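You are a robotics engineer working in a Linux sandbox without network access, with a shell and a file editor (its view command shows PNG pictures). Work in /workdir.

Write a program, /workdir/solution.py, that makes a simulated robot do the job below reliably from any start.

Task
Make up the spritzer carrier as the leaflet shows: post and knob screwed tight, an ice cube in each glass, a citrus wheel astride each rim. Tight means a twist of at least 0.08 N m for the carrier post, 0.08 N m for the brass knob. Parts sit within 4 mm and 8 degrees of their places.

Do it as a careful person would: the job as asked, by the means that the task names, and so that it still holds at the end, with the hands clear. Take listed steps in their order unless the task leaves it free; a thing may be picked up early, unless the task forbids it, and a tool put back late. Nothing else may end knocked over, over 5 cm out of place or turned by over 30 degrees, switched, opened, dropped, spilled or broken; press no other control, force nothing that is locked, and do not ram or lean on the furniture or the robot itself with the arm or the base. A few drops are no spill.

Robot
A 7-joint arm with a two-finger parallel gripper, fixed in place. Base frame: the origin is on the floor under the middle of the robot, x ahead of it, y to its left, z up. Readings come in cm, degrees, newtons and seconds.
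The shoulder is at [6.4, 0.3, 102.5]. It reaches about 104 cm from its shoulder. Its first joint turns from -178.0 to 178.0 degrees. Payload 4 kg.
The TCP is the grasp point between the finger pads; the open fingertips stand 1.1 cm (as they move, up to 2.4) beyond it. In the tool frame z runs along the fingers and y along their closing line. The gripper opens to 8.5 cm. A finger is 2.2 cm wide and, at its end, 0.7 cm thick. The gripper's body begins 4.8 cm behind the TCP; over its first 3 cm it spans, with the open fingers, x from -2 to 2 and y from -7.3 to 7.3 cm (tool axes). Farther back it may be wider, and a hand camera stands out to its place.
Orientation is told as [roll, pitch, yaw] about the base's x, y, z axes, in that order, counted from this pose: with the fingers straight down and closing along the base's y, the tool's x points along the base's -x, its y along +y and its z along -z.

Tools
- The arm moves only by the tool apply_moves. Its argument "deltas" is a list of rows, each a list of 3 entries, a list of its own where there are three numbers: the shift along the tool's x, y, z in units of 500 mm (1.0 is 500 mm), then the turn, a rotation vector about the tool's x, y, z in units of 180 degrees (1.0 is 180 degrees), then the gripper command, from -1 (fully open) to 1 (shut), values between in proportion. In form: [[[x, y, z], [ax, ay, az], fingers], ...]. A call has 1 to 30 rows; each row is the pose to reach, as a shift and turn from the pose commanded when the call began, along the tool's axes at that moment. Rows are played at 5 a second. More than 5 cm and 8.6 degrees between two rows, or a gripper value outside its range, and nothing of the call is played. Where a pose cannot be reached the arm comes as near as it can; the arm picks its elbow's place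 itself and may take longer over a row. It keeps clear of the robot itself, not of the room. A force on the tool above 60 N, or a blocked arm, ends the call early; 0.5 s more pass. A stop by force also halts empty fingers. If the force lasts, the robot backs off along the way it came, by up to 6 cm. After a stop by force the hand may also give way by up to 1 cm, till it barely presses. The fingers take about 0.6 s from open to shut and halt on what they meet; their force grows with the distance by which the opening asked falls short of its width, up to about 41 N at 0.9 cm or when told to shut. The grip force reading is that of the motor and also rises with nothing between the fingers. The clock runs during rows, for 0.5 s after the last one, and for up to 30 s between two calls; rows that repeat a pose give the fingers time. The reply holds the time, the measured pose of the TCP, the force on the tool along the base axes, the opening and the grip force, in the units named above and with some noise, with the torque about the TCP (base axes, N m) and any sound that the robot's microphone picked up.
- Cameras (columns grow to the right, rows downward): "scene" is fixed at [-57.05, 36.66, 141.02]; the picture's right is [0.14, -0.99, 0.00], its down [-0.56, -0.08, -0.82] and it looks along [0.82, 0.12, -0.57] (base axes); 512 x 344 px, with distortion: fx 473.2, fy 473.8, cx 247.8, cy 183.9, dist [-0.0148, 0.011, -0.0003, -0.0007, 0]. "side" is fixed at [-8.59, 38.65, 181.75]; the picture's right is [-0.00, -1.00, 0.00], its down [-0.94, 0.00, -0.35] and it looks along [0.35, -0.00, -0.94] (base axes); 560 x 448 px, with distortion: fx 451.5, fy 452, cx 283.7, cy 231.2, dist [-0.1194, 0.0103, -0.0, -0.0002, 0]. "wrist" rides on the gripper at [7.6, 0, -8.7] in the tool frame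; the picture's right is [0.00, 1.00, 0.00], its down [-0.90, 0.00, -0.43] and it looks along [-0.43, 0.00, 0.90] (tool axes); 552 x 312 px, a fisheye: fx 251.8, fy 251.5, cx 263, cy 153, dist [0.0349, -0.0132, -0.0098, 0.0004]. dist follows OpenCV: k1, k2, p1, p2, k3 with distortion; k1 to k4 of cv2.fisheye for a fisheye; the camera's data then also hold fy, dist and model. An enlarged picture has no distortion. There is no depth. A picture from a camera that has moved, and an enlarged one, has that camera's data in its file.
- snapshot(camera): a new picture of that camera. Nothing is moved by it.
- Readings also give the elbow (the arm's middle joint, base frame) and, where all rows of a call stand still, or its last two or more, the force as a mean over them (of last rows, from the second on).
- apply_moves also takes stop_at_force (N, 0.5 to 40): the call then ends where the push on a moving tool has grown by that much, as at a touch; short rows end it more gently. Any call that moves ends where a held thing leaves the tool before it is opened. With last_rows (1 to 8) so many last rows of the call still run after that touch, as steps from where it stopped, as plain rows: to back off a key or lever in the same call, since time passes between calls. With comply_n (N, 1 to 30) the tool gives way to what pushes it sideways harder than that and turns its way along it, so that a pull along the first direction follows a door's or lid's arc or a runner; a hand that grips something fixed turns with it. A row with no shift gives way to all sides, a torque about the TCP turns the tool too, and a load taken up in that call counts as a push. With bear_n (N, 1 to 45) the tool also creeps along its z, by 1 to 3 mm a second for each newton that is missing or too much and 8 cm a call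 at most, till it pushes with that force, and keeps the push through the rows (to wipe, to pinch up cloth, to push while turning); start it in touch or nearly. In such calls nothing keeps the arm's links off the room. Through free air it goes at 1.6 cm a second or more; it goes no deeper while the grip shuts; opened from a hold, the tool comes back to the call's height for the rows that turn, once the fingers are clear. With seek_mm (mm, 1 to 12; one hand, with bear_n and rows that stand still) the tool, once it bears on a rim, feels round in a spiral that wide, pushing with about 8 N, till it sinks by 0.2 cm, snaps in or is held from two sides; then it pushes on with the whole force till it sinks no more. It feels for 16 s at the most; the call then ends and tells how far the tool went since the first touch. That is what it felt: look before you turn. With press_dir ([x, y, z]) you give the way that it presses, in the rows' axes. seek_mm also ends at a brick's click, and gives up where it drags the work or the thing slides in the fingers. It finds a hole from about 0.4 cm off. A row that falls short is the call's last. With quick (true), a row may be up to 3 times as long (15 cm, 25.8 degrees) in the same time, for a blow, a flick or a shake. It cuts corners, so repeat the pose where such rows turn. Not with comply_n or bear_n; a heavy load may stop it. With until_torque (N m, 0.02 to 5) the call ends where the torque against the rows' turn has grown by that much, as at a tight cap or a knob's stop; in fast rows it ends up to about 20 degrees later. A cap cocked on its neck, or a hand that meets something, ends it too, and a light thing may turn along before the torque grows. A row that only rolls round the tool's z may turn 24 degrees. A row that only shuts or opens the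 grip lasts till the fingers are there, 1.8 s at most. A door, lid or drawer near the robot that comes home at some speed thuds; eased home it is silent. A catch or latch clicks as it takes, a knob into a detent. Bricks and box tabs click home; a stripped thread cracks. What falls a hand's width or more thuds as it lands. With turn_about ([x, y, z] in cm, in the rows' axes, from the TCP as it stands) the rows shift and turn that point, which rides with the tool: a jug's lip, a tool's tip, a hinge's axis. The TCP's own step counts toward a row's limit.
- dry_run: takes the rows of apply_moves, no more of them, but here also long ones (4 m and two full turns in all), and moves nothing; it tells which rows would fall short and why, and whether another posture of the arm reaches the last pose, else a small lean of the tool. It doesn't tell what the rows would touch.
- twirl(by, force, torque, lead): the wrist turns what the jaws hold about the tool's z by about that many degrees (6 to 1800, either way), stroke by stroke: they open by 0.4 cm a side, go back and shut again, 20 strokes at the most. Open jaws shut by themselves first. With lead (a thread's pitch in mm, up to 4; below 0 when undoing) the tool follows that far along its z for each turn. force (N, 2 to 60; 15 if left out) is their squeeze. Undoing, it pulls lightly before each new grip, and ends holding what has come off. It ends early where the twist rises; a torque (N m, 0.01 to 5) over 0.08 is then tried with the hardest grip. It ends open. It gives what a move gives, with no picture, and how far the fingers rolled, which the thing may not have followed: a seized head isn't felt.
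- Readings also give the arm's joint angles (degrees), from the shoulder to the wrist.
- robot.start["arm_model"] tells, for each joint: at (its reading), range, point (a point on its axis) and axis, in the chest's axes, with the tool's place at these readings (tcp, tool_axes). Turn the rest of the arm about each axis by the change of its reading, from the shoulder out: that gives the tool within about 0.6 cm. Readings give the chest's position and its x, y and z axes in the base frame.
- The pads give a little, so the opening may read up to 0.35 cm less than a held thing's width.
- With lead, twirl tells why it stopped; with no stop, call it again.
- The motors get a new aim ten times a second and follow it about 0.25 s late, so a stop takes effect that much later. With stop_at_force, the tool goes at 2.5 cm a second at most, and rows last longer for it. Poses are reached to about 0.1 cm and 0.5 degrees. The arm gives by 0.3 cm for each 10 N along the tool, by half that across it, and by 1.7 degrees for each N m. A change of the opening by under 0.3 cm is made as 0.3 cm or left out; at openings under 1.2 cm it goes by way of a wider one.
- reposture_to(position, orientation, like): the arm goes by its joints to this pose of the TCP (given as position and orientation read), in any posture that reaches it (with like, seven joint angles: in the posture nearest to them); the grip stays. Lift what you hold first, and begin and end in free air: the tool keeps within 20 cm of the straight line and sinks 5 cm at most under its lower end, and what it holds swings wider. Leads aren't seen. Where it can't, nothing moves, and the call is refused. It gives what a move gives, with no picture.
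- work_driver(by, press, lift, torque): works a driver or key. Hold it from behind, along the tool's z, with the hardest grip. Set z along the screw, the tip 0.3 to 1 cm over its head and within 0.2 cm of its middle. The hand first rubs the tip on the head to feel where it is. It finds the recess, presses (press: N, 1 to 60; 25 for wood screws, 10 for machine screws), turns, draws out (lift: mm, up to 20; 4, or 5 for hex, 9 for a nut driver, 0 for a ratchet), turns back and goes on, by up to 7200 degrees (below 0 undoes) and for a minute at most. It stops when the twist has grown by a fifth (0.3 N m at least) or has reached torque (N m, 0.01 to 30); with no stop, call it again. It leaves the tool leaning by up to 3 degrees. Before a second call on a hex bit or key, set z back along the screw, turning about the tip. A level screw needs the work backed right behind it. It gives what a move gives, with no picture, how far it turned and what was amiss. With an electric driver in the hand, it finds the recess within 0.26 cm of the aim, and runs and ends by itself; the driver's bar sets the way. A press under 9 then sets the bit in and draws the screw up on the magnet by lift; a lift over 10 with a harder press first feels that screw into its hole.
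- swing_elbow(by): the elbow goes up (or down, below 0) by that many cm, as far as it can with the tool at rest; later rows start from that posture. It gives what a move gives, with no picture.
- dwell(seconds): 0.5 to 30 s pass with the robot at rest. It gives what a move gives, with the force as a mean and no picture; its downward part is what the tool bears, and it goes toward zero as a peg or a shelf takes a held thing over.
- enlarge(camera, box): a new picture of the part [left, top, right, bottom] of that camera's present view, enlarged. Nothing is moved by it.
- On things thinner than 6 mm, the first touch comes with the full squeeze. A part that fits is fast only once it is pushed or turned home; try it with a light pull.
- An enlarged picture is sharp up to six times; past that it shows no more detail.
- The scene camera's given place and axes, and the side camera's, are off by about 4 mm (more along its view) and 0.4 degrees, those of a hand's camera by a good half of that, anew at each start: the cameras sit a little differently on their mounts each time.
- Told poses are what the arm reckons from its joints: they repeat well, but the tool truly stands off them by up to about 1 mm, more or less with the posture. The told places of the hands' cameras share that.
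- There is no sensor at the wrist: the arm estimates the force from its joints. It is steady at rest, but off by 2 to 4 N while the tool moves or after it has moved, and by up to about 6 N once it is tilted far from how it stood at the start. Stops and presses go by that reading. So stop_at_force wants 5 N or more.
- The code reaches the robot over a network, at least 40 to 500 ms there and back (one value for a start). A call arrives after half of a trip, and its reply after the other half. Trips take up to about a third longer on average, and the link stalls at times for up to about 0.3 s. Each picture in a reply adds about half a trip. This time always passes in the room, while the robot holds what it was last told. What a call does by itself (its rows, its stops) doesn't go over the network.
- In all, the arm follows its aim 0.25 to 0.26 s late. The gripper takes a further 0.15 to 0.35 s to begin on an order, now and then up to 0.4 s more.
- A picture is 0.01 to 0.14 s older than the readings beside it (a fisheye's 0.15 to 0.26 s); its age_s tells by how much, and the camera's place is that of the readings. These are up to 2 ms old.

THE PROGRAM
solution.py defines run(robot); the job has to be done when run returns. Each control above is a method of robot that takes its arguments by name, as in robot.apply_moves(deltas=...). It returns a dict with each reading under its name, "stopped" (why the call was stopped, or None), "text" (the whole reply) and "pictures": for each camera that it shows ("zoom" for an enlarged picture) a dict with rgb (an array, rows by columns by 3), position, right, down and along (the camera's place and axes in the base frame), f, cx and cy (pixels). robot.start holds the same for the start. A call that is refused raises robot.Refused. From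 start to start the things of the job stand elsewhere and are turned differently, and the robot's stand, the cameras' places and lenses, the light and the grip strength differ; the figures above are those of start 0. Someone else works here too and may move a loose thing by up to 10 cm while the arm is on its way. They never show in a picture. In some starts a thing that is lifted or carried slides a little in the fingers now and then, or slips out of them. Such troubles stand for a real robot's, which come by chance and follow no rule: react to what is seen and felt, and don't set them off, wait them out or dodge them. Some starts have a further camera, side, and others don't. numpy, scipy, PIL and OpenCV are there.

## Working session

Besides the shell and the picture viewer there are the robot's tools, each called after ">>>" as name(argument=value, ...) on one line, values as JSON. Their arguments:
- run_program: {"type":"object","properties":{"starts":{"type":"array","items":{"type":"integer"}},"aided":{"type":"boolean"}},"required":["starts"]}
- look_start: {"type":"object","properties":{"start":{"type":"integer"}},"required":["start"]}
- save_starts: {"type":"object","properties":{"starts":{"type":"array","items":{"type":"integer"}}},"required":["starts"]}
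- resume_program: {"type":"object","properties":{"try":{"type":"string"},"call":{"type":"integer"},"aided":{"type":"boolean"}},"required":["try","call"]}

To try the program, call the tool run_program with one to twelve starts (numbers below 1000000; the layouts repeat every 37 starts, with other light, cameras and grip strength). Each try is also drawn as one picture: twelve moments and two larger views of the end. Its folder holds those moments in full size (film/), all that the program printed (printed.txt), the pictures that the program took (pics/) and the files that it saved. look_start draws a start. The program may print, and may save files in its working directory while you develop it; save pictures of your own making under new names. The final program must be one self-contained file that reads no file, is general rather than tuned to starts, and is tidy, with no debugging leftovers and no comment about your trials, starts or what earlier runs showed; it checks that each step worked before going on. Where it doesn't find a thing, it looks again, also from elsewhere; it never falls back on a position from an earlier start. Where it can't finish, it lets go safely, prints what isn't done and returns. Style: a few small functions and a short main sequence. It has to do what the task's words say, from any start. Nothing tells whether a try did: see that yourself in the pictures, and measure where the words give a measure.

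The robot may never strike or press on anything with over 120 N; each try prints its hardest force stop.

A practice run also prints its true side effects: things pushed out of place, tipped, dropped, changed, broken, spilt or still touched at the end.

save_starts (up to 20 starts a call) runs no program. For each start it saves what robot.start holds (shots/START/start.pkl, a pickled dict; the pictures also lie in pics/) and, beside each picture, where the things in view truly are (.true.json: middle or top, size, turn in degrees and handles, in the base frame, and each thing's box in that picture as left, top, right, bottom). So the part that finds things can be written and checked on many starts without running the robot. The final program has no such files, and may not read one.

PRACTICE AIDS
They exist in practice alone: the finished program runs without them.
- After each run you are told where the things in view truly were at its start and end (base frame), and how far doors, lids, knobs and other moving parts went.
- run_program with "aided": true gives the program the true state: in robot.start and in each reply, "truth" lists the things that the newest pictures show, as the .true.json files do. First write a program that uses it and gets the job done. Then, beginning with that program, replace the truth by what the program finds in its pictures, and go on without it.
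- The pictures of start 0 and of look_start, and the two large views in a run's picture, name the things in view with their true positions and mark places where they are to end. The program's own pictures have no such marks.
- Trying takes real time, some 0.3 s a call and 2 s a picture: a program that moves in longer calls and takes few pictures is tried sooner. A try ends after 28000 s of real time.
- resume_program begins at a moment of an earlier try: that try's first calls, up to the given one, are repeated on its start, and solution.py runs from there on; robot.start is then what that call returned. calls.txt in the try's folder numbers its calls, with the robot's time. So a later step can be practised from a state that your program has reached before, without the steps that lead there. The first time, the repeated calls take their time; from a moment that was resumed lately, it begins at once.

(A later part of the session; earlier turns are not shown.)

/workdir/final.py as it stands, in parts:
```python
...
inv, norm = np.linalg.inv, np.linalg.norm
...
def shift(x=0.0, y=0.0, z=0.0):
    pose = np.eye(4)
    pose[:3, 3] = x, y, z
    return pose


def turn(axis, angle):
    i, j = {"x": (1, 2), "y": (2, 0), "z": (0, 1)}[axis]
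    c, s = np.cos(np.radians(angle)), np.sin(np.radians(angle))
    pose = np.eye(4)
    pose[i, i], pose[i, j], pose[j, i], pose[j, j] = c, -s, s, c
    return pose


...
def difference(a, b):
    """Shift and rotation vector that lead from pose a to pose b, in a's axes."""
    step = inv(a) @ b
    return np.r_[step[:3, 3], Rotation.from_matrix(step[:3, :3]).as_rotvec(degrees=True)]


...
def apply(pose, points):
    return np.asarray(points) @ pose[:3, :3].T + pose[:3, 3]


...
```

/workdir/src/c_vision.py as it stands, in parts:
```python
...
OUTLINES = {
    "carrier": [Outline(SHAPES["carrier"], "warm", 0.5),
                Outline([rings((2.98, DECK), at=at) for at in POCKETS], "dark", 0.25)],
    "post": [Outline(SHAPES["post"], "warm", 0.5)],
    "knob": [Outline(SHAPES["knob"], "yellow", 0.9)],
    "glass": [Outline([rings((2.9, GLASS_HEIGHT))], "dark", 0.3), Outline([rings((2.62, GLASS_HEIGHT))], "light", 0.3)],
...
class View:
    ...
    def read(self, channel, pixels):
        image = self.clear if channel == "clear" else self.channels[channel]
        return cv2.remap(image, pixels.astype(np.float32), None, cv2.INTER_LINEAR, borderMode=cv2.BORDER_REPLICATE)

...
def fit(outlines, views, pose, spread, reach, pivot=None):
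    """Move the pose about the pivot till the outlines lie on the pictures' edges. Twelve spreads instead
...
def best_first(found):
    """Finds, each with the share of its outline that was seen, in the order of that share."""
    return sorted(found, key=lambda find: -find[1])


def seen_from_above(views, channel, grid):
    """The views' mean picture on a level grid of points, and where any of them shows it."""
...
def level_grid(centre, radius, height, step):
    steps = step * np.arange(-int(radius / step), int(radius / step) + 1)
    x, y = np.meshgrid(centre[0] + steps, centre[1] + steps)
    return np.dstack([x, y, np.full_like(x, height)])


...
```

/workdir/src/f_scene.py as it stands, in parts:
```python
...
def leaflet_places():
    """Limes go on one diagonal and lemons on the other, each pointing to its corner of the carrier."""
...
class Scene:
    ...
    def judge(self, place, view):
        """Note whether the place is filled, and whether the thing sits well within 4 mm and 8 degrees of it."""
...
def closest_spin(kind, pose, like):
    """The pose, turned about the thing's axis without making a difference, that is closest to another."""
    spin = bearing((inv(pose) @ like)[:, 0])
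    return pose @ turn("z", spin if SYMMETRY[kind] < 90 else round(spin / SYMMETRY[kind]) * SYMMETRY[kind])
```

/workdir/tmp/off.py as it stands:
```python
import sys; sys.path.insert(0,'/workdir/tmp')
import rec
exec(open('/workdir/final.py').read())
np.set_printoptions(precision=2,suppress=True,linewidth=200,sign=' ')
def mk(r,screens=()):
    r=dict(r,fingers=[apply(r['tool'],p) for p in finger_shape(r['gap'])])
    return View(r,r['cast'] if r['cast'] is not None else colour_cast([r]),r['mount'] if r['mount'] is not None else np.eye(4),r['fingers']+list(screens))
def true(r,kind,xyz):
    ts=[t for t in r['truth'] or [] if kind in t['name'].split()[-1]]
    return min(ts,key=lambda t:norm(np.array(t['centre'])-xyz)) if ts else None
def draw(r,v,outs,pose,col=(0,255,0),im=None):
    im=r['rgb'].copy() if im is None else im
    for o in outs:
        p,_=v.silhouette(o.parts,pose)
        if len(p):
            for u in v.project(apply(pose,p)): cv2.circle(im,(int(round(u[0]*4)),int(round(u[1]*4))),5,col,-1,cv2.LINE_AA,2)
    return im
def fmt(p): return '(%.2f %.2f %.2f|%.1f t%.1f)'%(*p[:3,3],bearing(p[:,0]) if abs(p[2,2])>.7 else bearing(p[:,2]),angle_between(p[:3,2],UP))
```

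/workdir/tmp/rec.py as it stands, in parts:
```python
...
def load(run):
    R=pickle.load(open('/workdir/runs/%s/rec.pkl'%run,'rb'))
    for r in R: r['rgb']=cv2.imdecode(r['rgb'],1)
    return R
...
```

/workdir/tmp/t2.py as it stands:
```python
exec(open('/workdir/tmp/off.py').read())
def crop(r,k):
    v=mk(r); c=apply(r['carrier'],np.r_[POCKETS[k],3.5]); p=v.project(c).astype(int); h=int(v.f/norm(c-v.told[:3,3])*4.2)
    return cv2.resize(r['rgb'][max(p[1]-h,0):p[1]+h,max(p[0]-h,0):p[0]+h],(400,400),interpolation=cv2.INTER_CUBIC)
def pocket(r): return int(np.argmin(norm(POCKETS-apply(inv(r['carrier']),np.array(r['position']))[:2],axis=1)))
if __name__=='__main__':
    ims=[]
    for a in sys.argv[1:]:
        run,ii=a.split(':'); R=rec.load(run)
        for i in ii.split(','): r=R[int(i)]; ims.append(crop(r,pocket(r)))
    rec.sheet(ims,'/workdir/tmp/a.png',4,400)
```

```bash
cd /workdir; cat > tmp/t5.py <<'E'
import pickle,numpy as np
O=pickle.load(open('tmp/judge_out.pkl','rb'))
for flag in (False,True):
    S=[o for o in O if o[2]==flag]
    print('flag',flag,len(S))
    for nm,f in (('old',lambda o:o[4][0]),('new',lambda o:o[5][0]),('berry',lambda o:o[6]),('cool',lambda o:o[7])):
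        print(nm,np.round(np.percentile([f(o) for o in S],[0,1,5,25,50,75,95,99,100]),3))
print('empty but something')
for o in O:
    if not o[2] and (o[5][0]>0.35 or o[6]>0.05): print(o[0],o[1],np.round(o[4],2),np.round(o[5],2),'%.2f %.2f'%o[6:])
print('filled but weak')
for o in O:
    if o[2] and (o[5][0]<0.65 or o[4][0]<0.65 or o[6]<0.1): print(o[0],o[1],o[3],np.round(o[4],2),np.round(o[5],2),'%.2f %.2f'%o[6:])
E
python3 tmp/t5.py
```

```text
flag False 234
old [0.    0.    0.    0.087 0.2   0.222 0.267 0.459 0.489]
new [0.    0.    0.    0.    0.    0.    0.161 0.43  0.889]
berry [0.079 0.081 0.088 0.093 0.098 0.104 0.114 0.251 0.256]
cool [-0.1   -0.1   -0.099 -0.093 -0.088 -0.083 -0.06   0.197  0.199]
flag True 614
old [0.467 0.733 0.75  0.778 0.886 0.889 0.891 0.894 0.902]
new [0.2   0.222 0.467 0.761 0.886 0.889 0.891 0.894 0.902]
berry [0.122 0.144 0.166 0.196 0.213 0.228 0.246 0.262 0.27 ]
cool [0.077 0.08  0.086 0.097 0.117 0.136 0.156 0.182 0.197]
empty but something
061_start138 29 [ 0.22 -0.29  0.76  9.2 ] [0 0 0 0] 0.09 -0.09
061_start138 33 [ 0.2  -0.3  -0.69 -6.22] [0 0 0 0] 0.09 -0.10
061_start138 37 [ 0.22  0.14  0.72 -2.15] [0 0 0 0] 0.09 -0.09
061_start138 46 [ 0.18 -0.03 -0.72 -1.19] [0 0 0 0] 0.09 -0.10
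061_start138 47 [ 0.18 -0.25  0.77 10.87] [0 0 0 0] 0.10 -0.09
061_start138 48 [ 0.24  0.27  0.7  -1.  ] [0 0 0 0] 0.09 -0.09
061_start138 111 [ 0.2  -0.15 -0.74 -4.39] [0 0 0 0] 0.09 -0.10
061_start138 112 [ 0.22 -0.23  0.79  7.48] [0 0 0 0] 0.10 -0.09
061_start138 113 [0.22 0.08 0.73 1.26] [0 0 0 0] 0.09 -0.09
061_start138 176 [ 0.2  -0.32 -0.72 -7.33] [0 0 0 0] 0.09 -0.10
061_start138 177 [  0.22   0.68   0.52 -35.81] [0 0 0 0] 0.09 -0.09
061_start138 178 [ 0.2   0.32  0.71 -1.61] [0 0 0 0] 0.09 -0.09
061_start138 234 [  0.2   -0.38  -0.67 -29.54] [0 0 0 0] 0.09 -0.10
061_start138 235 [ 0.22 -0.07  0.84 23.3 ] [0 0 0 0] 0.10 -0.09
061_start138 236 [0.24 0.17 0.72 2.01] [0 0 0 0] 0.09 -0.09
061_start138 306 [  0.2   -0.43  -0.65 -10.26] [0 0 0 0] 0.09 -0.10
061_start138 307 [ 0.24 -0.82  0.82  1.93] [0 0 0 0] 0.10 -0.09
061_start138 308 [0.22 0.03 0.73 1.51] [0 0 0 0] 0.09 -0.09
061_start139 26 [ 0.16  0.42 -0.62 33.26] [ 0.25  0.35  1.15 29.76] 0.10 -0.10
061_start139 30 [ 0.18  0.24 -0.62 23.19] [0 0 0 0] 0.11 -0.10
061_start139 34 [ 2.000e-01 -1.000e-02  8.100e-01  2.055e+01] [0 0 0 0] 0.11 -0.08
061_start139 38 [  0.25   0.44   0.62 -33.1 ] [0 0 0 0] 0.12 -0.10
061_start142 24 [ 0.13  0.39  0.42 -1.5 ] [0 0 0 0] 0.10 -0.09
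061_start142 28 [  0.18   0.39   0.58 -38.8 ] [0 0 0 0] 0.09 -0.09
061_start142 32 [ 0.11  0.09 -0.05 34.32] [0 0 0 0] 0.11 -0.08
061_start142 36 [ 0.2   0.52  0.38 37.58] [0 0 0 0] 0.09 -0.09
061_start143 24 [ 0.02 -0.03  0.31 -2.28] [0 0 0 0] 0.09 -0.09
061_start143 28 [ 0.07 -0.04 -0.42  4.79] [0 0 0 0] 0.10 -0.10
061_start143 32 [0.09 0.11 0.38 0.63] [0 0 0 0] 0.10 -0.08
061_start143 36 [ 9.000e-02 -5.000e-02  2.000e-02  2.291e+01] [0 0 0 0] 0.10 -0.09
061_start143 45 [ 2.00e-02 -4.00e-02  2.00e-02 -3.08e+01] [0 0 0 0] 0.10 -0.09
061_start143 46 [ 5.000e-02 -1.200e-01 -3.000e-02  3.117e+01] [0 0 0 0] 0.11 -0.10
061_start143 47 [ 2.000e-02 -1.800e-01 -1.100e-01  3.155e+01] [0 0 0 0] 0.09 -0.09
061_start143 48 [ 0.09 -0.16  0.34 -4.77] [0 0 0 0] 0.10 -0.08
061_start144 42 [ 0.07  0.3   0.62 39.78] [0 0 0 0] 0.10 -0.08
061_start144 46 [ 0.2  -0.08  0.81 22.31] [0 0 0 0] 0.09 -0.09
061_start144 50 [ 0.09 -0.74  0.21 -1.29] [0 0 0 0] 0.10 -0.09
061_start144 54 [ 0.22 -0.42  0.7  11.26] [0 0 0 0] 0.10 -0.09
061_start144 75 [ 0.22 -0.45  0.77  9.66] [0 0 0 0] 0.10 -0.09
061_start145 40 [  0.23  -0.09   0.9  -24.54] [0 0 0 0] 0.10 -0.10
061_start145 44 [ 0.07 -0.15  0.36 34.18] [0 0 0 0] 0.10 -0.10
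061_start145 48 [ 0.24 -0.16  0.73 26.34] [0 0 0 0] 0.11 -0.09
061_start145 52 [ 0.11 -0.13  0.68 -0.14] [0 0 0 0] 0.10 -0.10
061_start145 65 [ 0. -0.  0.  0.] [0 0 0 0] 0.10 -0.10
061_start145 66 [  0.05   0.     0.38 -32.19] [0 0 0 0] 0.09 -0.10
061_start145 68 [ 0.2  -0.15  0.73  7.45] [0 0 0 0] 0.10 -0.09
061_start145 77 [ 0.07 -0.11  0.58 -7.29] [0 0 0 0] 0.11 -0.10
061_start145 78 [ 0.07 -0.05 -0.45  4.29] [0 0 0 0] 0.10 -0.10
061_start145 80 [  0.22   0.3    0.75 -14.89] [0 0 0 0] 0.11 -0.09
061_start145 89 [ 0.  0.  0. -0.] [0 0 0 0] 0.10 -0.10
061_start145 90 [ 0.05 -0.23  0.35 36.08] [0 0 0 0] 0.09 -0.10
061_start145 92 [ 0.24 -0.18  0.72  6.95] [0 0 0 0] 0.10 -0.09
061_start145 101 [ 7.000e-02  1.000e-02  6.300e-01 -3.106e+01] [0 0 0 0] 0.10 -0.10
061_start145 102 [ 0.02  0.13 -0.45 -5.32] [0 0 0 0] 0.10 -0.10
061_start145 104 [ 0.27 -0.32  0.67  9.97] [0 0 0 0] 0.10 -0.09
061_start145 113 [0.09 0.58 0.27 7.05] [0 0 0 0] 0.10 -0.10
061_start145 114 [ 0.07 -0.41  0.34 34.62] [0 0 0 0] 0.10 -0.10
061_start145 116 [ 0.24  0.44  0.65 -6.86] [0 0 0 0] 0.11 -0.09
061_start146 24 [  0.07  -0.04  -0.23 -30.68] [0 0 0 0] 0.09 -0.09
061_start146 28 [ 2.000e-02 -1.000e-02 -9.000e-02 -3.088e+01] [0 0 0 0] 0.08 -0.10
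061_start146 32 [ 0.2  -0.26 -0.81 -5.95] [0 0 0 0] 0.09 -0.10
061_start146 36 [ 0.07 -0.26 -0.23  0.07] [0 0 0 0] 0.09 -0.10
061_start146 57 [ 4.000e-02  1.000e-02 -5.800e-01  3.736e+01] [0 0 0 0] 0.09 -0.10
061_start146 58 [  0.49  -0.11  -0.67 -10.77] [ 0.89 -0.01 -0.8   0.29] 0.21 0.08
061_start146 60 [ 0.2  -0.23 -0.81 -9.25] [0 0 0 0] 0.10 -0.09
061_start147 40 [0.2  0.28 0.23 2.12] [0 0 0 0] 0.10 -0.09
061_start147 44 [ 0.22  0.18  0.68 -4.71] [0 0 0 0] 0.10 -0.09
061_start147 48 [  0.18   0.29   0.4  -36.89] [0 0 0 0] 0.11 -0.07
061_start147 52 [ 0.22  0.34  0.8  -4.73] [0 0 0 0] 0.10 -0.08
069_start113 26 [  0.11  -0.77   0.31 -35.57] [0 0 0 0] 0.10 -0.09
069_start113 30 [ 0.22  0.36  0.79 -5.1 ] [0 0 0 0] 0.09 -0.09
069_start113 34 [ 0.  0. -0.  0.] [0 0 0 0] 0.09 -0.09
069_start113 43 [ 0. -0.  0.  0.] [0 0 0 0] 0.10 -0.09
069_start113 44 [  0.04  -0.46   0.21 -22.71] [0 0 0 0] 0.10 -0.09
069_start113 45 [  0.27   0.33   0.78 -19.3 ] [0 0 0 0] 0.09 -0.09
069_start113 57 [ 0. -0.  0. -0.] [0 0 0 0] 0.10 -0.08
069_start138 24 [ 0.24  0.09  0.82 -2.39] [0 0 0 0] 0.09 -0.09
069_start138 28 [ 0.2  -0.63  0.5  34.36] [0 0 0 0] 0.09 -0.10
069_start138 32 [ 0.22  0.29  0.75 -3.85] [0 0 0 0] 0.09 -0.09
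069_start138 36 [ 0.18 -0.7   0.31 -4.86] [0 0 0 0] 0.09 -0.09
069_start145 24 [  0.18   0.11   0.78 -21.74] [0 0 0 0] 0.10 -0.10
069_start145 28 [ 0.07 -0.14  0.41 33.96] [0 0 0 0] 0.10 -0.10
069_start145 32 [  0.24  -0.54   0.54 -44.33] [0 0 0 0] 0.11 -0.09
069_start145 36 [  0.11  -0.15   0.44 -28.2 ] [0 0 0 0] 0.10 -0.10
069_start92 50 [  0.07  -0.21  -0.68 -30.49] [0 0 0 0] 0.09 -0.09
069_start92 54 [ 0.2   0.11  0.76 -4.07] [0 0 0 0] 0.09 -0.10
069_start92 58 [  0.2   -0.46  -0.57 -39.67] [0 0 0 0] 0.09 -0.09
069_start92 62 [1.800e-01 1.000e-02 8.300e-01 1.846e+01] [0 0 0 0] 0.10 -0.09
070_start148 24 [  0.23  -0.63   0.41 -39.71] [0 0 0 0] 0.11 -0.08
070_start148 28 [  0.25  -0.26   1.06 -31.76] [0 0 0 0] 0.10 -0.09
070_start148 32 [ 0.07  0.06  0.64 30.76] [0 0 0 0] 0.10 -0.08
070_start148 36 [ 0.22  0.14  0.77 -3.63] [0 0 0 0] 0.11 -0.08
070_start149 44 [ 0.16 -0.38  0.25 -2.26] [0 0 0 0] 0.11 -0.10
070_start149 48 [ 0.09  0.01 -0.39 -5.93] [0 0 0 0] 0.11 -0.10
070_start149 58 [ 0.11 -0.08 -0.55 23.19] [0 0 0 0] 0.11 -0.10
070_start149 59 [ 0.22 -0.62  0.14 14.07] [0 0 0 0] 0.11 -0.09
070_start149 71 [ 0.16 -0.18 -0.46 30.77] [0 0 0 0] 0.11 -0.09
070_start149 75 [ 0.17 -0.34 -0.2  -7.82] [0 0 0 0] 0.11 -0.09
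070_start149 118 [ 0.11  0.07  0.05 -1.98] [0 0 0 0] 0.11 -0.09
070_start149 119 [ 0.07  0.05 -0.47  6.03] [0 0 0 0] 0.10 -0.10
070_start149 121 [  0.31  -0.63  -0.54 -31.1 ] [0 0 0 0] 0.10 -0.09
070_start149 142 [ 2.800e-01  2.000e-02 -7.000e-02 -2.509e+01] [0 0 0 0] 0.12 -0.09
070_start149 143 [ 0.16 -0.22  0.45 -9.22] [0 0 0 0] 0.11 -0.10
070_start149 145 [ 0.18 -0.14 -0.45 32.41] [0 0 0 0] 0.11 -0.09
070_start150 26 [ 0.13 -0.27  0.59 -5.31] [0 0 0 0] 0.10 -0.09
070_start150 30 [ 0.13  0.13 -0.02  3.92] [0 0 0 0] 0.11 -0.09
070_start150 34 [  0.16  -0.04   0.24 -10.56] [0 0 0 0] 0.10 -0.07
070_start150 38 [ 0.22 -0.1  -0.22 13.45] [0 0 0 0] 0.10 -0.09
070_start151 29 [ 0.2   0.84  0.03 25.5 ] [0 0 0 0] 0.09 -0.09
070_start151 33 [ 0.22  0.75  0.32 24.36] [0 0 0 0] 0.09 -0.09
070_start151 37 [ 0.23  1.08 -0.34 27.88] [0 0 0 0] 0.09 -0.09
070_start151 45 [ 0.23  1.07 -0.34 26.84] [0 0 0 0] 0.09 -0.09
070_start151 46 [  0.25   1.13   0.2  -32.19] [0 0 0 0] 0.09 -0.09
070_start151 47 [0.2  0.83 0.04 5.71] [0 0 0 0] 0.09 -0.09
070_start151 103 [ 0.23  1.06 -0.35 27.78] [0 0 0 0] 0.10 -0.09
070_start151 104 [  0.23   1.1    0.27 -28.86] [0 0 0 0] 0.10 -0.09
070_start151 105 [0.18 0.78 0.23 5.83] [0 0 0 0] 0.09 -0.09
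070_start151 154 [ 0.23  0.72 -0.15 -4.58] [0 0 0 0] 0.09 -0.09
070_start151 155 [ 0.2   0.78  0.07 24.82] [0 0 0 0] 0.09 -0.09
070_start151 156 [ 0.16  0.77 -0.1  -2.51] [0 0 0 0] 0.09 -0.09
070_start151 205 [ 0.23  0.73 -0.13 -4.  ] [0 0 0 0] 0.10 -0.09
070_start151 206 [  0.23   1.11   0.28 -27.92] [0 0 0 0] 0.09 -0.09
070_start151 207 [ 0.2   0.82 -0.1  -5.73] [0 0 0 0] 0.09 -0.09
070_start151 256 [ 0.23  1.07 -0.32 27.35] [0 0 0 0] 0.10 -0.09
070_start151 257 [  0.23   0.79  -0.15 -21.67] [0 0 0 0] 0.10 -0.09
070_start151 258 [ 0.2   0.88 -0.05 18.57] [0 0 0 0] 0.09 -0.09
070_start152 33 [ 0.07  0.19 -0.38 37.81] [0 0 0 0] 0.09 -0.08
070_start152 37 [0.04 0.13 0.01 2.85] [0 0 0 0] 0.10 -0.08
070_start152 41 [ 0.02 -0.08  0.   -1.29] [0 0 0 0] 0.10 -0.06
070_start152 45 [  0.1   -0.21   0.51 -21.02] [0 0 0 0] 0.09 -0.08
070_start153 24 [ 0.07 -0.35  0.02  5.67] [0 0 0 0] 0.10 -0.07
070_start153 28 [ 0.07 -0.31  0.6  -7.15] [0 0 0 0] 0.10 -0.09
070_start153 32 [ 0. -0. -0. -0.] [0 0 0 0] 0.10 -0.07
070_start153 36 [ 0.02  0.   -0.03  0.43] [0 0 0 0] 0.10 -0.09
070_start154 45 [ 0.24 -0.09 -0.76 15.3 ] [0 0 0 0] 0.09 -0.10
070_start154 49 [  0.23  -0.66   0.37 -31.78] [0 0 0 0] 0.09 -0.08
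070_start154 53 [ 0.13 -0.34 -0.56 -4.23] [0 0 0 0] 0.10 -0.09
070_start154 57 [ 0.22 -0.77 -0.35 23.48] [0 0 0 0] 0.10 -0.09
070_start155 24 [  0.18  -0.21  -0.74 -17.54] [0 0 0 0] 0.10 -0.06
070_start155 28 [ 0.22 -0.79 -0.26  7.48] [0 0 0 0] 0.09 -0.06
070_start155 32 [ 0.22 -0.39 -0.76 -8.49] [0 0 0 0] 0.09 -0.06
070_start155 36 [ 0.24  0.68  0.32 34.02] [0 0 0 0] 0.10 -0.04
070_start156 54 [ 0.2  -0.6   0.48 32.96] [0 0 0 0] 0.09 -0.09
070_start156 58 [ 0.18 -0.78  0.23  0.15] [0 0 0 0] 0.09 -0.09
070_start156 62 [ 0.04  0.16  0.42 27.59] [0 0 0 0] 0.10 -0.07
070_start156 66 [ 0.11 -0.42  0.44 33.33] [0 0 0 0] 0.09 -0.09
070_start157 26 [ 0.23 -0.13  0.76 21.29] [ 2.400e-01 -3.000e-02 -1.270e+00  4.039e+01] 0.10 -0.09
070_start157 30 [  0.2   -0.2    0.24 -15.05] [0 0 0 0] 0.10 -0.09
070_start157 34 [ 0.27 -0.42  0.14 -2.46] [0 0 0 0] 0.10 -0.08
070_start157 38 [ 0.24  0.16  0.22 -1.27] [0 0 0 0] 0.10 -0.08
070_start158 24 [ 0.22  0.21  0.45 26.21] [0 0 0 0] 0.10 -0.09
070_start158 35 [ 0.22  0.01  0.   -3.59] [0 0 0 0] 0.10 -0.09
070_start158 54 [  0.18   0.07   0.21 -12.15] [0 0 0 0] 0.10 -0.10
070_start158 66 [  0.18  -0.2   -0.37 -20.99] [0 0 0 0] 0.10 -0.10
070_start158 70 [ 0.31 -0.3   0.51 27.33] [0 0 0 0] 0.11 -0.08
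070_start158 74 [ 0.11 -0.37  0.12  1.34] [0 0 0 0] 0.10 -0.10
070_start159 60 [ 0.09  0.4   0.48 26.88] [0 0 0 0] 0.10 -0.09
070_start159 64 [  0.25  -0.19   1.1  -34.97] [0 0 0 0] 0.09 -0.09
070_start159 68 [ 2.000e-02 -1.100e-01 -7.000e-02  3.249e+01] [0 0 0 0] 0.10 -0.09
070_start159 72 [ 0.19 -0.2   0.85 13.13] [0 0 0 0] 0.10 -0.09
071_start151 24 [ 0.23  0.68 -0.44 -9.99] [0 0 0 0] 0.09 -0.09
071_start151 28 [0.22 0.8  0.13 4.36] [0 0 0 0] 0.09 -0.08
071_start151 32 [ 0.2   0.81 -0.17 -4.81] [0 0 0 0] 0.09 -0.09
071_start151 36 [ 0.2   0.7  -0.01  1.34] [0 0 0 0] 0.10 -0.09
071_start160 40 [ 0.22 -0.87  0.06 -1.82] [ 0.27 -0.07 -1.44 38.66] 0.10 -0.08
071_start160 44 [ 4.000e-02  2.000e-02  6.500e-01 -3.369e+01] [0 0 0 0] 0.10 -0.08
071_start160 48 [ 0.24 -0.63  0.64 37.42] [0 0 0 0] 0.10 -0.08
071_start160 52 [ 0.11  0.17  0.83 -2.12] [0 0 0 0] 0.10 -0.08
071_start161 117 [  0.18   0.49   0.08 -22.32] [0 0 0 0] 0.11 -0.09
071_start161 121 [  0.2    0.33  -0.48 -30.57] [0 0 0 0] 0.11 -0.08
071_start161 125 [ 0.22  0.39  0.72 -9.29] [0 0 0 0] 0.11 -0.08
071_start161 129 [ 0.25  0.09  0.77 -2.69] [0 0 0 0] 0.10 -0.08
071_start161 151 [ 0.23  0.02  0.76 -3.49] [0 0 0 0] 0.11 -0.08
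071_start161 152 [ 0.38  0.03  0.64 12.73] [0.8  0.17 0.79 2.08] 0.22 0.13
071_start161 154 [ 0.22  0.55  0.61 38.56] [0 0 0 0] 0.11 -0.09
071_start161 173 [0.25 0.83 0.11 2.92] [0 0 0 0] 0.11 -0.09
071_start161 174 [ 0.47 -0.31 -0.2  -0.45] [ 0.29 -0.12 -0.05 15.46] 0.24 0.20
071_start161 176 [ 0.2  -0.43  0.61 28.7 ] [0 0 0 0] 0.11 -0.09
071_start161 195 [ 0.23 -0.08  0.62 -0.07] [0 0 0 0] 0.10 -0.09
071_start161 196 [ 0.47  0.31 -0.34  1.04] [ 2.200e-01 -9.000e-02 -2.000e-02 -3.266e+01] 0.26 0.20
071_start161 198 [  0.22   0.25   0.7  -15.48] [ 0.24  0.71  1.03 13.83] 0.12 -0.08
071_start161 213 [  0.23   0.25   0.79 -24.79] [0 0 0 0] 0.11 -0.08
071_start161 214 [ 0.44  0.34 -0.37  1.5 ] [ 0.47  0.35 -0.37  2.04] 0.26 0.20
071_start161 216 [ 0.2   0.23  0.74 -6.83] [0 0 0 0] 0.12 -0.08
071_start161 238 [ 0.19  0.03  0.74 -3.54] [0 0 0 0] 0.11 -0.08
071_start161 239 [ 0.44  0.34 -0.35  1.41] [ 1.800e-01 -9.000e-02  2.000e-02 -3.323e+01] 0.26 0.20
071_start161 241 [ 0.24 -0.12  0.75 24.21] [0 0 0 0] 0.12 -0.08
071_start162 24 [ 0.  0. -0. -0.] [0 0 0 0] 0.09 -0.07
071_start162 28 [ 0. -0.  0. -0.] [0 0 0 0] 0.09 -0.08
071_start162 32 [  0.09  -0.75   0.42 -31.27] [0 0 0 0] 0.09 -0.05
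071_start162 42 [ 0.02 -0.   -0.06 -1.01] [0 0 0 0] 0.09 -0.08
071_start162 43 [ 0. -0.  0. -0.] [0 0 0 0] 0.08 -0.07
071_start162 44 [ 0.06  0.17  0.58 29.29] [0 0 0 0] 0.09 -0.05
071_start162 116 [ 0.  0. -0.  0.] [0 0 0 0] 0.09 -0.08
071_start162 117 [ 0.  0. -0.  0.] [0 0 0 0] 0.08 -0.07
071_start162 118 [  0.06   0.24   0.64 -36.89] [0 0 0 0] 0.09 -0.05
071_start162 170 [ 0.  0. -0.  0.] [0 0 0 0] 0.09 -0.08
071_start162 171 [ 0.02 -0.23  0.08  2.56] [0 0 0 0] 0.08 -0.07
071_start162 172 [ 0.11 -0.28  0.68 31.93] [0 0 0 0] 0.09 -0.05
071_start162 178 [ 0. -0.  0. -0.] [0 0 0 0] 0.09 -0.06
071_start163 26 [0.05 0.   0.66 0.18] [0 0 0 0] 0.08 -0.10
071_start163 30 [ 0.25  0.13  1.06 37.3 ] [0 0 0 0] 0.08 -0.09
071_start163 34 [ 0.22  0.25  0.76 -2.15] [0 0 0 0] 0.09 -0.10
071_start163 38 [ 0.14 -0.35  0.4  -7.68] [0 0 0 0] 0.09 -0.08
071_start164 42 [ 0.22 -0.06  0.84 22.36] [0 0 0 0] 0.09 -0.08
071_start164 46 [  0.23  -0.28   1.12 -29.72] [0 0 0 0] 0.09 -0.10
071_start164 50 [0.11 0.04 0.7  2.03] [0 0 0 0] 0.10 -0.08
071_start164 54 [ 0.22 -0.27  0.77  0.8 ] [0 0 0 0] 0.10 -0.09
071_start165 44 [ 0.04 -0.05  0.36 -0.35] [0 0 0 0] 0.09 -0.09
071_start165 48 [  0.11  -0.62   0.54 -30.57] [0 0 0 0] 0.10 -0.08
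071_start165 52 [ 0.07  0.18  0.32 -2.8 ] [0 0 0 0] 0.11 -0.08
071_start165 56 [ 0.09 -0.52  0.51 -1.45] [0 0 0 0] 0.10 -0.08
071_start166 24 [ 0.24 -1.12  0.27 33.69] [0 0 0 0] 0.10 -0.08
071_start166 28 [  0.22  -0.29  -0.73 -25.96] [0 0 0 0] 0.09 -0.09
071_start166 38 [ 0.22 -0.29 -0.77 -7.12] [0 0 0 0] 0.09 -0.09
071_start166 39 [ 0.22 -0.8   0.37 -4.36] [0 0 0 0] 0.10 -0.08
071_start166 51 [ 0.16  0.74 -0.42 37.46] [0 0 0 0] 0.10 -0.09
071_start166 55 [  0.22  -0.68   0.31 -25.76] [0 0 0 0] 0.10 -0.09
071_start167 24 [ 0.22 -0.44  0.64 35.51] [0 0 0 0] 0.10 -0.08
071_start167 28 [ 0.2  -0.82  0.09  2.31] [0 0 0 0] 0.09 -0.09
071_start167 32 [0. 0. 0. 0.] [0 0 0 0] 0.10 -0.08
071_start167 36 [ 0.  0. -0. -0.] [0 0 0 0] 0.10 -0.07
071_start168 24 [  0.11  -0.4   -0.63 -28.96] [0 0 0 0] 0.09 -0.09
071_start168 28 [ 0.24 -0.01 -0.79  4.89] [0 0 0 0] 0.09 -0.09
071_start168 32 [ 0.2  -0.83  0.05 13.11] [0 0 0 0] 0.10 -0.08
071_start168 36 [ 0.09 -0.21 -0.46 42.92] [  0.15  -1.9    0.1  -30.37] 0.10 -0.08
071_start169 59 [ 0.16 -0.28 -0.34 33.41] [  0.36  -1.42  -0.2  -30.93] 0.10 -0.08
071_start169 63 [ 0.27 -0.75  0.32 38.51] [0 0 0 0] 0.10 -0.09
071_start169 67 [ 0.18 -0.22  0.51 28.25] [  0.26  -1.27  -0.21 -39.54] 0.10 -0.08
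071_start169 71 [ 0.08 -0.14 -0.32 -7.91] [0 0 0 0] 0.10 -0.08
071_start170 33 [  0.22   0.33   0.03 -15.16] [0 0 0 0] 0.09 -0.09
071_start170 37 [ 0.2   0.08 -0.27 29.87] [0 0 0 0] 0.09 -0.09
071_start170 41 [  0.27   0.27   0.13 -29.24] [0 0 0 0] 0.11 -0.08
071_start170 45 [ 1.300e-01  1.000e-02  1.700e-01 -3.006e+01] [0 0 0 0] 0.11 -0.09
filled but weak
061_start146 49 False [ 0.53  0.14 -0.77  6.26] [ 0.89  0.09 -0.83  0.84] 0.22 0.08
069_start145 67 False [ 0.48 -0.66  0.02  7.51] [ 0.89 -0.74  0.09  0.14] 0.18 0.10
070_start152 49 False [  0.89  -0.22   0.35 -20.46] [ 0.2  -0.25  0.57 32.35] 0.23 0.13
070_start152 54 False [  0.89   0.07  -0.06 -21.25] [ 2.000e-01  2.000e-02 -6.000e-02  4.003e+01] 0.24 0.15
070_start152 108 True [ 0.76  0.12 -0.11 -0.17] [ 0.22  0.3  -0.31 28.56] 0.20 0.10
070_start152 109 True [ 0.76  0.09 -0.07 -0.26] [ 0.2   0.31 -0.27 31.57] 0.20 0.10
070_start152 110 True [0.84 0.23 0.02 0.24] [ 0.4   0.33  0.06 10.57] 0.19 0.11
070_start158 86 False [  0.89  -0.19  -0.58 -27.24] [ 0.34  0.09 -0.69  3.51] 0.24 0.15
070_start158 90 False [  0.89  -0.12  -0.03 -25.43] [ 0.22 -0.09  0.05  2.37] 0.24 0.19
070_start159 80 False [ 0.89 -0.24  0.63 -6.98] [ 0.33 -0.18  0.82 10.05] 0.21 0.11
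070_start159 81 False [ 0.89 -0.18  0.51 -6.89] [ 0.39 -0.2   0.47  2.91] 0.21 0.12
070_start159 118 True [ 0.75 -0.14  0.06  1.38] [ 0.64 -0.1   0.08  6.3 ] 0.20 0.10
070_start159 128 True [ 0.75 -0.12  0.1   1.01] [ 0.61 -0.07  0.12  6.73] 0.20 0.10
071_start161 143 False [  0.47   0.21   0.64 -12.34] [0.84 0.14 0.8  1.51] 0.22 0.13
071_start161 165 False [ 0.47 -0.31 -0.18 -0.42] [ 0.24 -0.1  -0.08 15.9 ] 0.24 0.20
071_start161 187 False [ 0.47  0.28 -0.37  1.33] [  0.2   -0.14   0.46 -28.7 ] 0.26 0.20
071_start163 42 False [0.89 0.1  0.   0.39] [2.200e-01 9.000e-02 3.000e-02 4.245e+01] 0.22 0.15
071_start163 46 False [ 0.89 -0.04 -0.05  0.04] [ 2.700e-01  2.000e-02 -3.000e-02 -3.726e+01] 0.23 0.15
071_start163 50 False [ 0.89  0.01 -0.06  0.74] [ 2.700e-01 -2.000e-02 -9.000e-02  4.411e+01] 0.21 0.15
071_start163 58 True [0.78 0.01 0.03 0.51] [  0.22   0.31   0.11 -41.35] 0.20 0.10
071_start163 62 True [ 0.76 -0.03 -0.05 -0.52] [  0.27  -0.16   0.29 -43.86] 0.20 0.09
071_start163 66 True [ 0.76  0.02 -0.07  0.77] [ 0.47  0.09 -0.03 -7.91] 0.19 0.10
071_start163 70 True [ 0.8   0.03 -0.04 -1.95] [  0.28  -0.27  -0.12 -24.36] 0.20 0.11
071_start163 71 True [ 0.76  0.   -0.09  0.59] [  0.25   0.14  -0.27 -42.77] 0.19 0.09
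071_start163 72 True [ 0.8   0.08  0.02 -0.97] [ 2.000e-01  2.500e-01  1.000e-02 -4.288e+01] 0.19 0.10
071_start163 73 True [ 0.75 -0.04 -0.01 -0.59] [  0.23  -0.47   0.2  -39.07] 0.18 0.09
071_start163 74 True [ 0.8   0.05  0.   -1.78] [  0.2   -0.13   0.05 -33.34] 0.20 0.11
071_start164 66 False [ 0.84  0.04  0.64 -3.94] [0.47 0.1  0.79 9.37] 0.21 0.10
071_start164 67 False [ 0.82  0.11  0.68 -3.93] [ 0.38  0.12  0.86 13.69] 0.21 0.10
071_start164 72 False [ 0.89  0.05  0.51 -4.34] [ 0.42 -0.01  0.63  9.01] 0.22 0.12
071_start164 91 False [ 8.900e-01  2.000e-02 -5.600e-01 -3.359e+01] [ 0.3  -0.24 -0.57 37.94] 0.23 0.11
071_start164 92 False [  0.89   0.04  -0.54 -33.62] [ 0.34 -0.18 -0.58 38.81] 0.23 0.11
071_start164 96 False [ 8.900e-01  3.000e-02 -4.600e-01 -3.357e+01] [  0.57  -0.    -0.48 -37.87] 0.23 0.12
071_start164 97 False [  0.89  -0.07  -0.4  -33.52] [  0.6   -0.07  -0.42 -37.86] 0.23 0.13
071_start164 101 False [ 8.900e-01 -2.000e-02  5.300e-01 -3.277e+01] [ 0.33 -0.17  0.61 39.66] 0.23 0.12
071_start164 102 False [ 8.900e-01 -3.000e-02  5.700e-01 -3.278e+01] [ 0.33 -0.2   0.61 40.95] 0.23 0.11
071_start164 111 False [  0.89   0.1    0.17 -29.75] [3.50e-01 4.00e-02 3.20e-01 4.48e+01] 0.23 0.15
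071_start164 112 False [  0.89   0.12   0.17 -30.23] [ 0.3   0.09  0.28 39.37] 0.23 0.15
071_start164 122 True [ 0.76  0.04  0.03 -3.99] [ 0.29 -0.3   0.32 32.06] 0.20 0.10
071_start164 130 True [ 0.8  -0.04  0.16 -2.61] [ 0.63 -0.01  0.13  3.08] 0.20 0.11
```

```bash
cd /workdir; cat > tmp/t4.py <<'E'
exec(open('/workdir/tmp/t2.py').read().split("if __name__")[0])
import pickle,time
D=pickle.load(open('tmp/judge.pkl','rb'))
PL=leaflet_places()
out=[]
for r in D:
    r=dict(r,rgb=cv2.imdecode(r['rgb'],1)); v=mk(r); k=r['k']
    target=r['carrier']@PL[3+3*k].offset
    grid=level_grid((0,0),2.4,1.4,0.1)
    ice=(seen_from_above([v],'cool',apply(target,grid))[0]>0.02)&(norm(grid[...,:2],axis=2)<2.4)
    area=ice.sum()*0.01
    if area<2: out.append((r['run'],r['i'],r['cube'],r['wheel'],area,None,None,None)); continue
    c=grid[ice].mean(axis=0)[:2]
    f=lambda c:best_first(fit(OUTLINES['cube'],[v],target@shift(*c)@turn('z',y),(0.5,0.5,0,0,0,15),0.7) for y in (0,30,-30))[0]
    o=lambda f:np.array((f[1],*difference(target,closest_spin('cube',f[0],target))[[0,1,5]]))
    out.append((r['run'],r['i'],r['cube'],r['wheel'],area,c,o(f((0,0))),o(f(c))))
pickle.dump(out,open('tmp/judge_out.pkl','wb'))
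for flag in (False,True):
    print(flag,np.round(np.percentile([o[4] for o in out if o[2]==flag],[0,1,5,25,50,75,95,97,99,100]),2))
S=[o for o in out if o[5] is not None]
print('centroid err',np.percentile([norm(o[5]-o[7][1:3]) for o in S],[50,90,99,100]))
for o in S:
    if o[7][0]<0.7 or o[6][0]<0.7 or norm(o[6][1:3]-o[7][1:3])>0.06 or not o[2]: print(o[0],o[1],int(o[2]),int(o[3]),'%.1f'%o[4],o[5],o[6],o[7])
E
python3 tmp/t4.py | head -50
```

```text
False [  0.     0.     0.     0.     0.     0.     0.03   0.05  14.4   15.23]
True [  6.42   6.68   6.86   7.27   8.61   8.94   9.22   9.35   9.47  15.01]
centroid err [ 0.04  0.27  0.31  0.49]
061_start146 49 1 0 8.3 [ 0.08 -0.81] [ 0.53  0.14 -0.77  6.26] [ 0.89  0.09 -0.82  0.55]
061_start146 58 0 0 8.3 [-0.01 -0.81] [  0.49  -0.11  -0.67 -10.77] [ 0.89 -0.01 -0.8   0.28]
069_start145 67 1 0 8.4 [-0.75  0.1 ] [ 0.48 -0.66  0.02  7.51] [ 0.89 -0.74  0.09 -0.07]
071_start161 143 1 0 8.9 [ 0.12  0.77] [  0.47   0.21   0.64 -12.34] [ 0.89  0.14  0.8  -1.07]
071_start161 152 0 0 8.9 [ 0.16  0.76] [  0.38   0.03   0.64  12.73] [ 0.89  0.16  0.78 -1.03]
071_start161 165 1 0 13.2 [-0.08  0.25] [ 0.47 -0.31 -0.18 -0.42] [ 0.47 -0.31 -0.18 -0.43]
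071_start161 174 0 0 13.3 [-0.08  0.24] [ 0.47 -0.31 -0.2  -0.45] [ 0.47 -0.31 -0.19 -0.46]
071_start161 187 1 0 15.0 [-0.11  0.13] [ 0.47  0.28 -0.37  1.33] [ 0.4   0.25  0.33  2.26]
071_start161 196 0 0 14.9 [-0.09  0.15] [ 0.47  0.31 -0.34  1.04] [ 0.2   0.28  0.28 -1.81]
071_start161 214 0 0 15.2 [-0.08  0.13] [ 0.44  0.34 -0.37  1.5 ] [ 0.4   0.31  0.4   1.71]
071_start161 239 0 0 15.2 [-0.08  0.14] [ 0.44  0.34 -0.35  1.41] [ 0.4   0.31  0.41  1.17]
071_start166 91 1 0 8.7 [-0.03  0.76] [ 0.69 -0.03  0.72  5.77] [ 0.89 -0.02  0.76  3.04]
```

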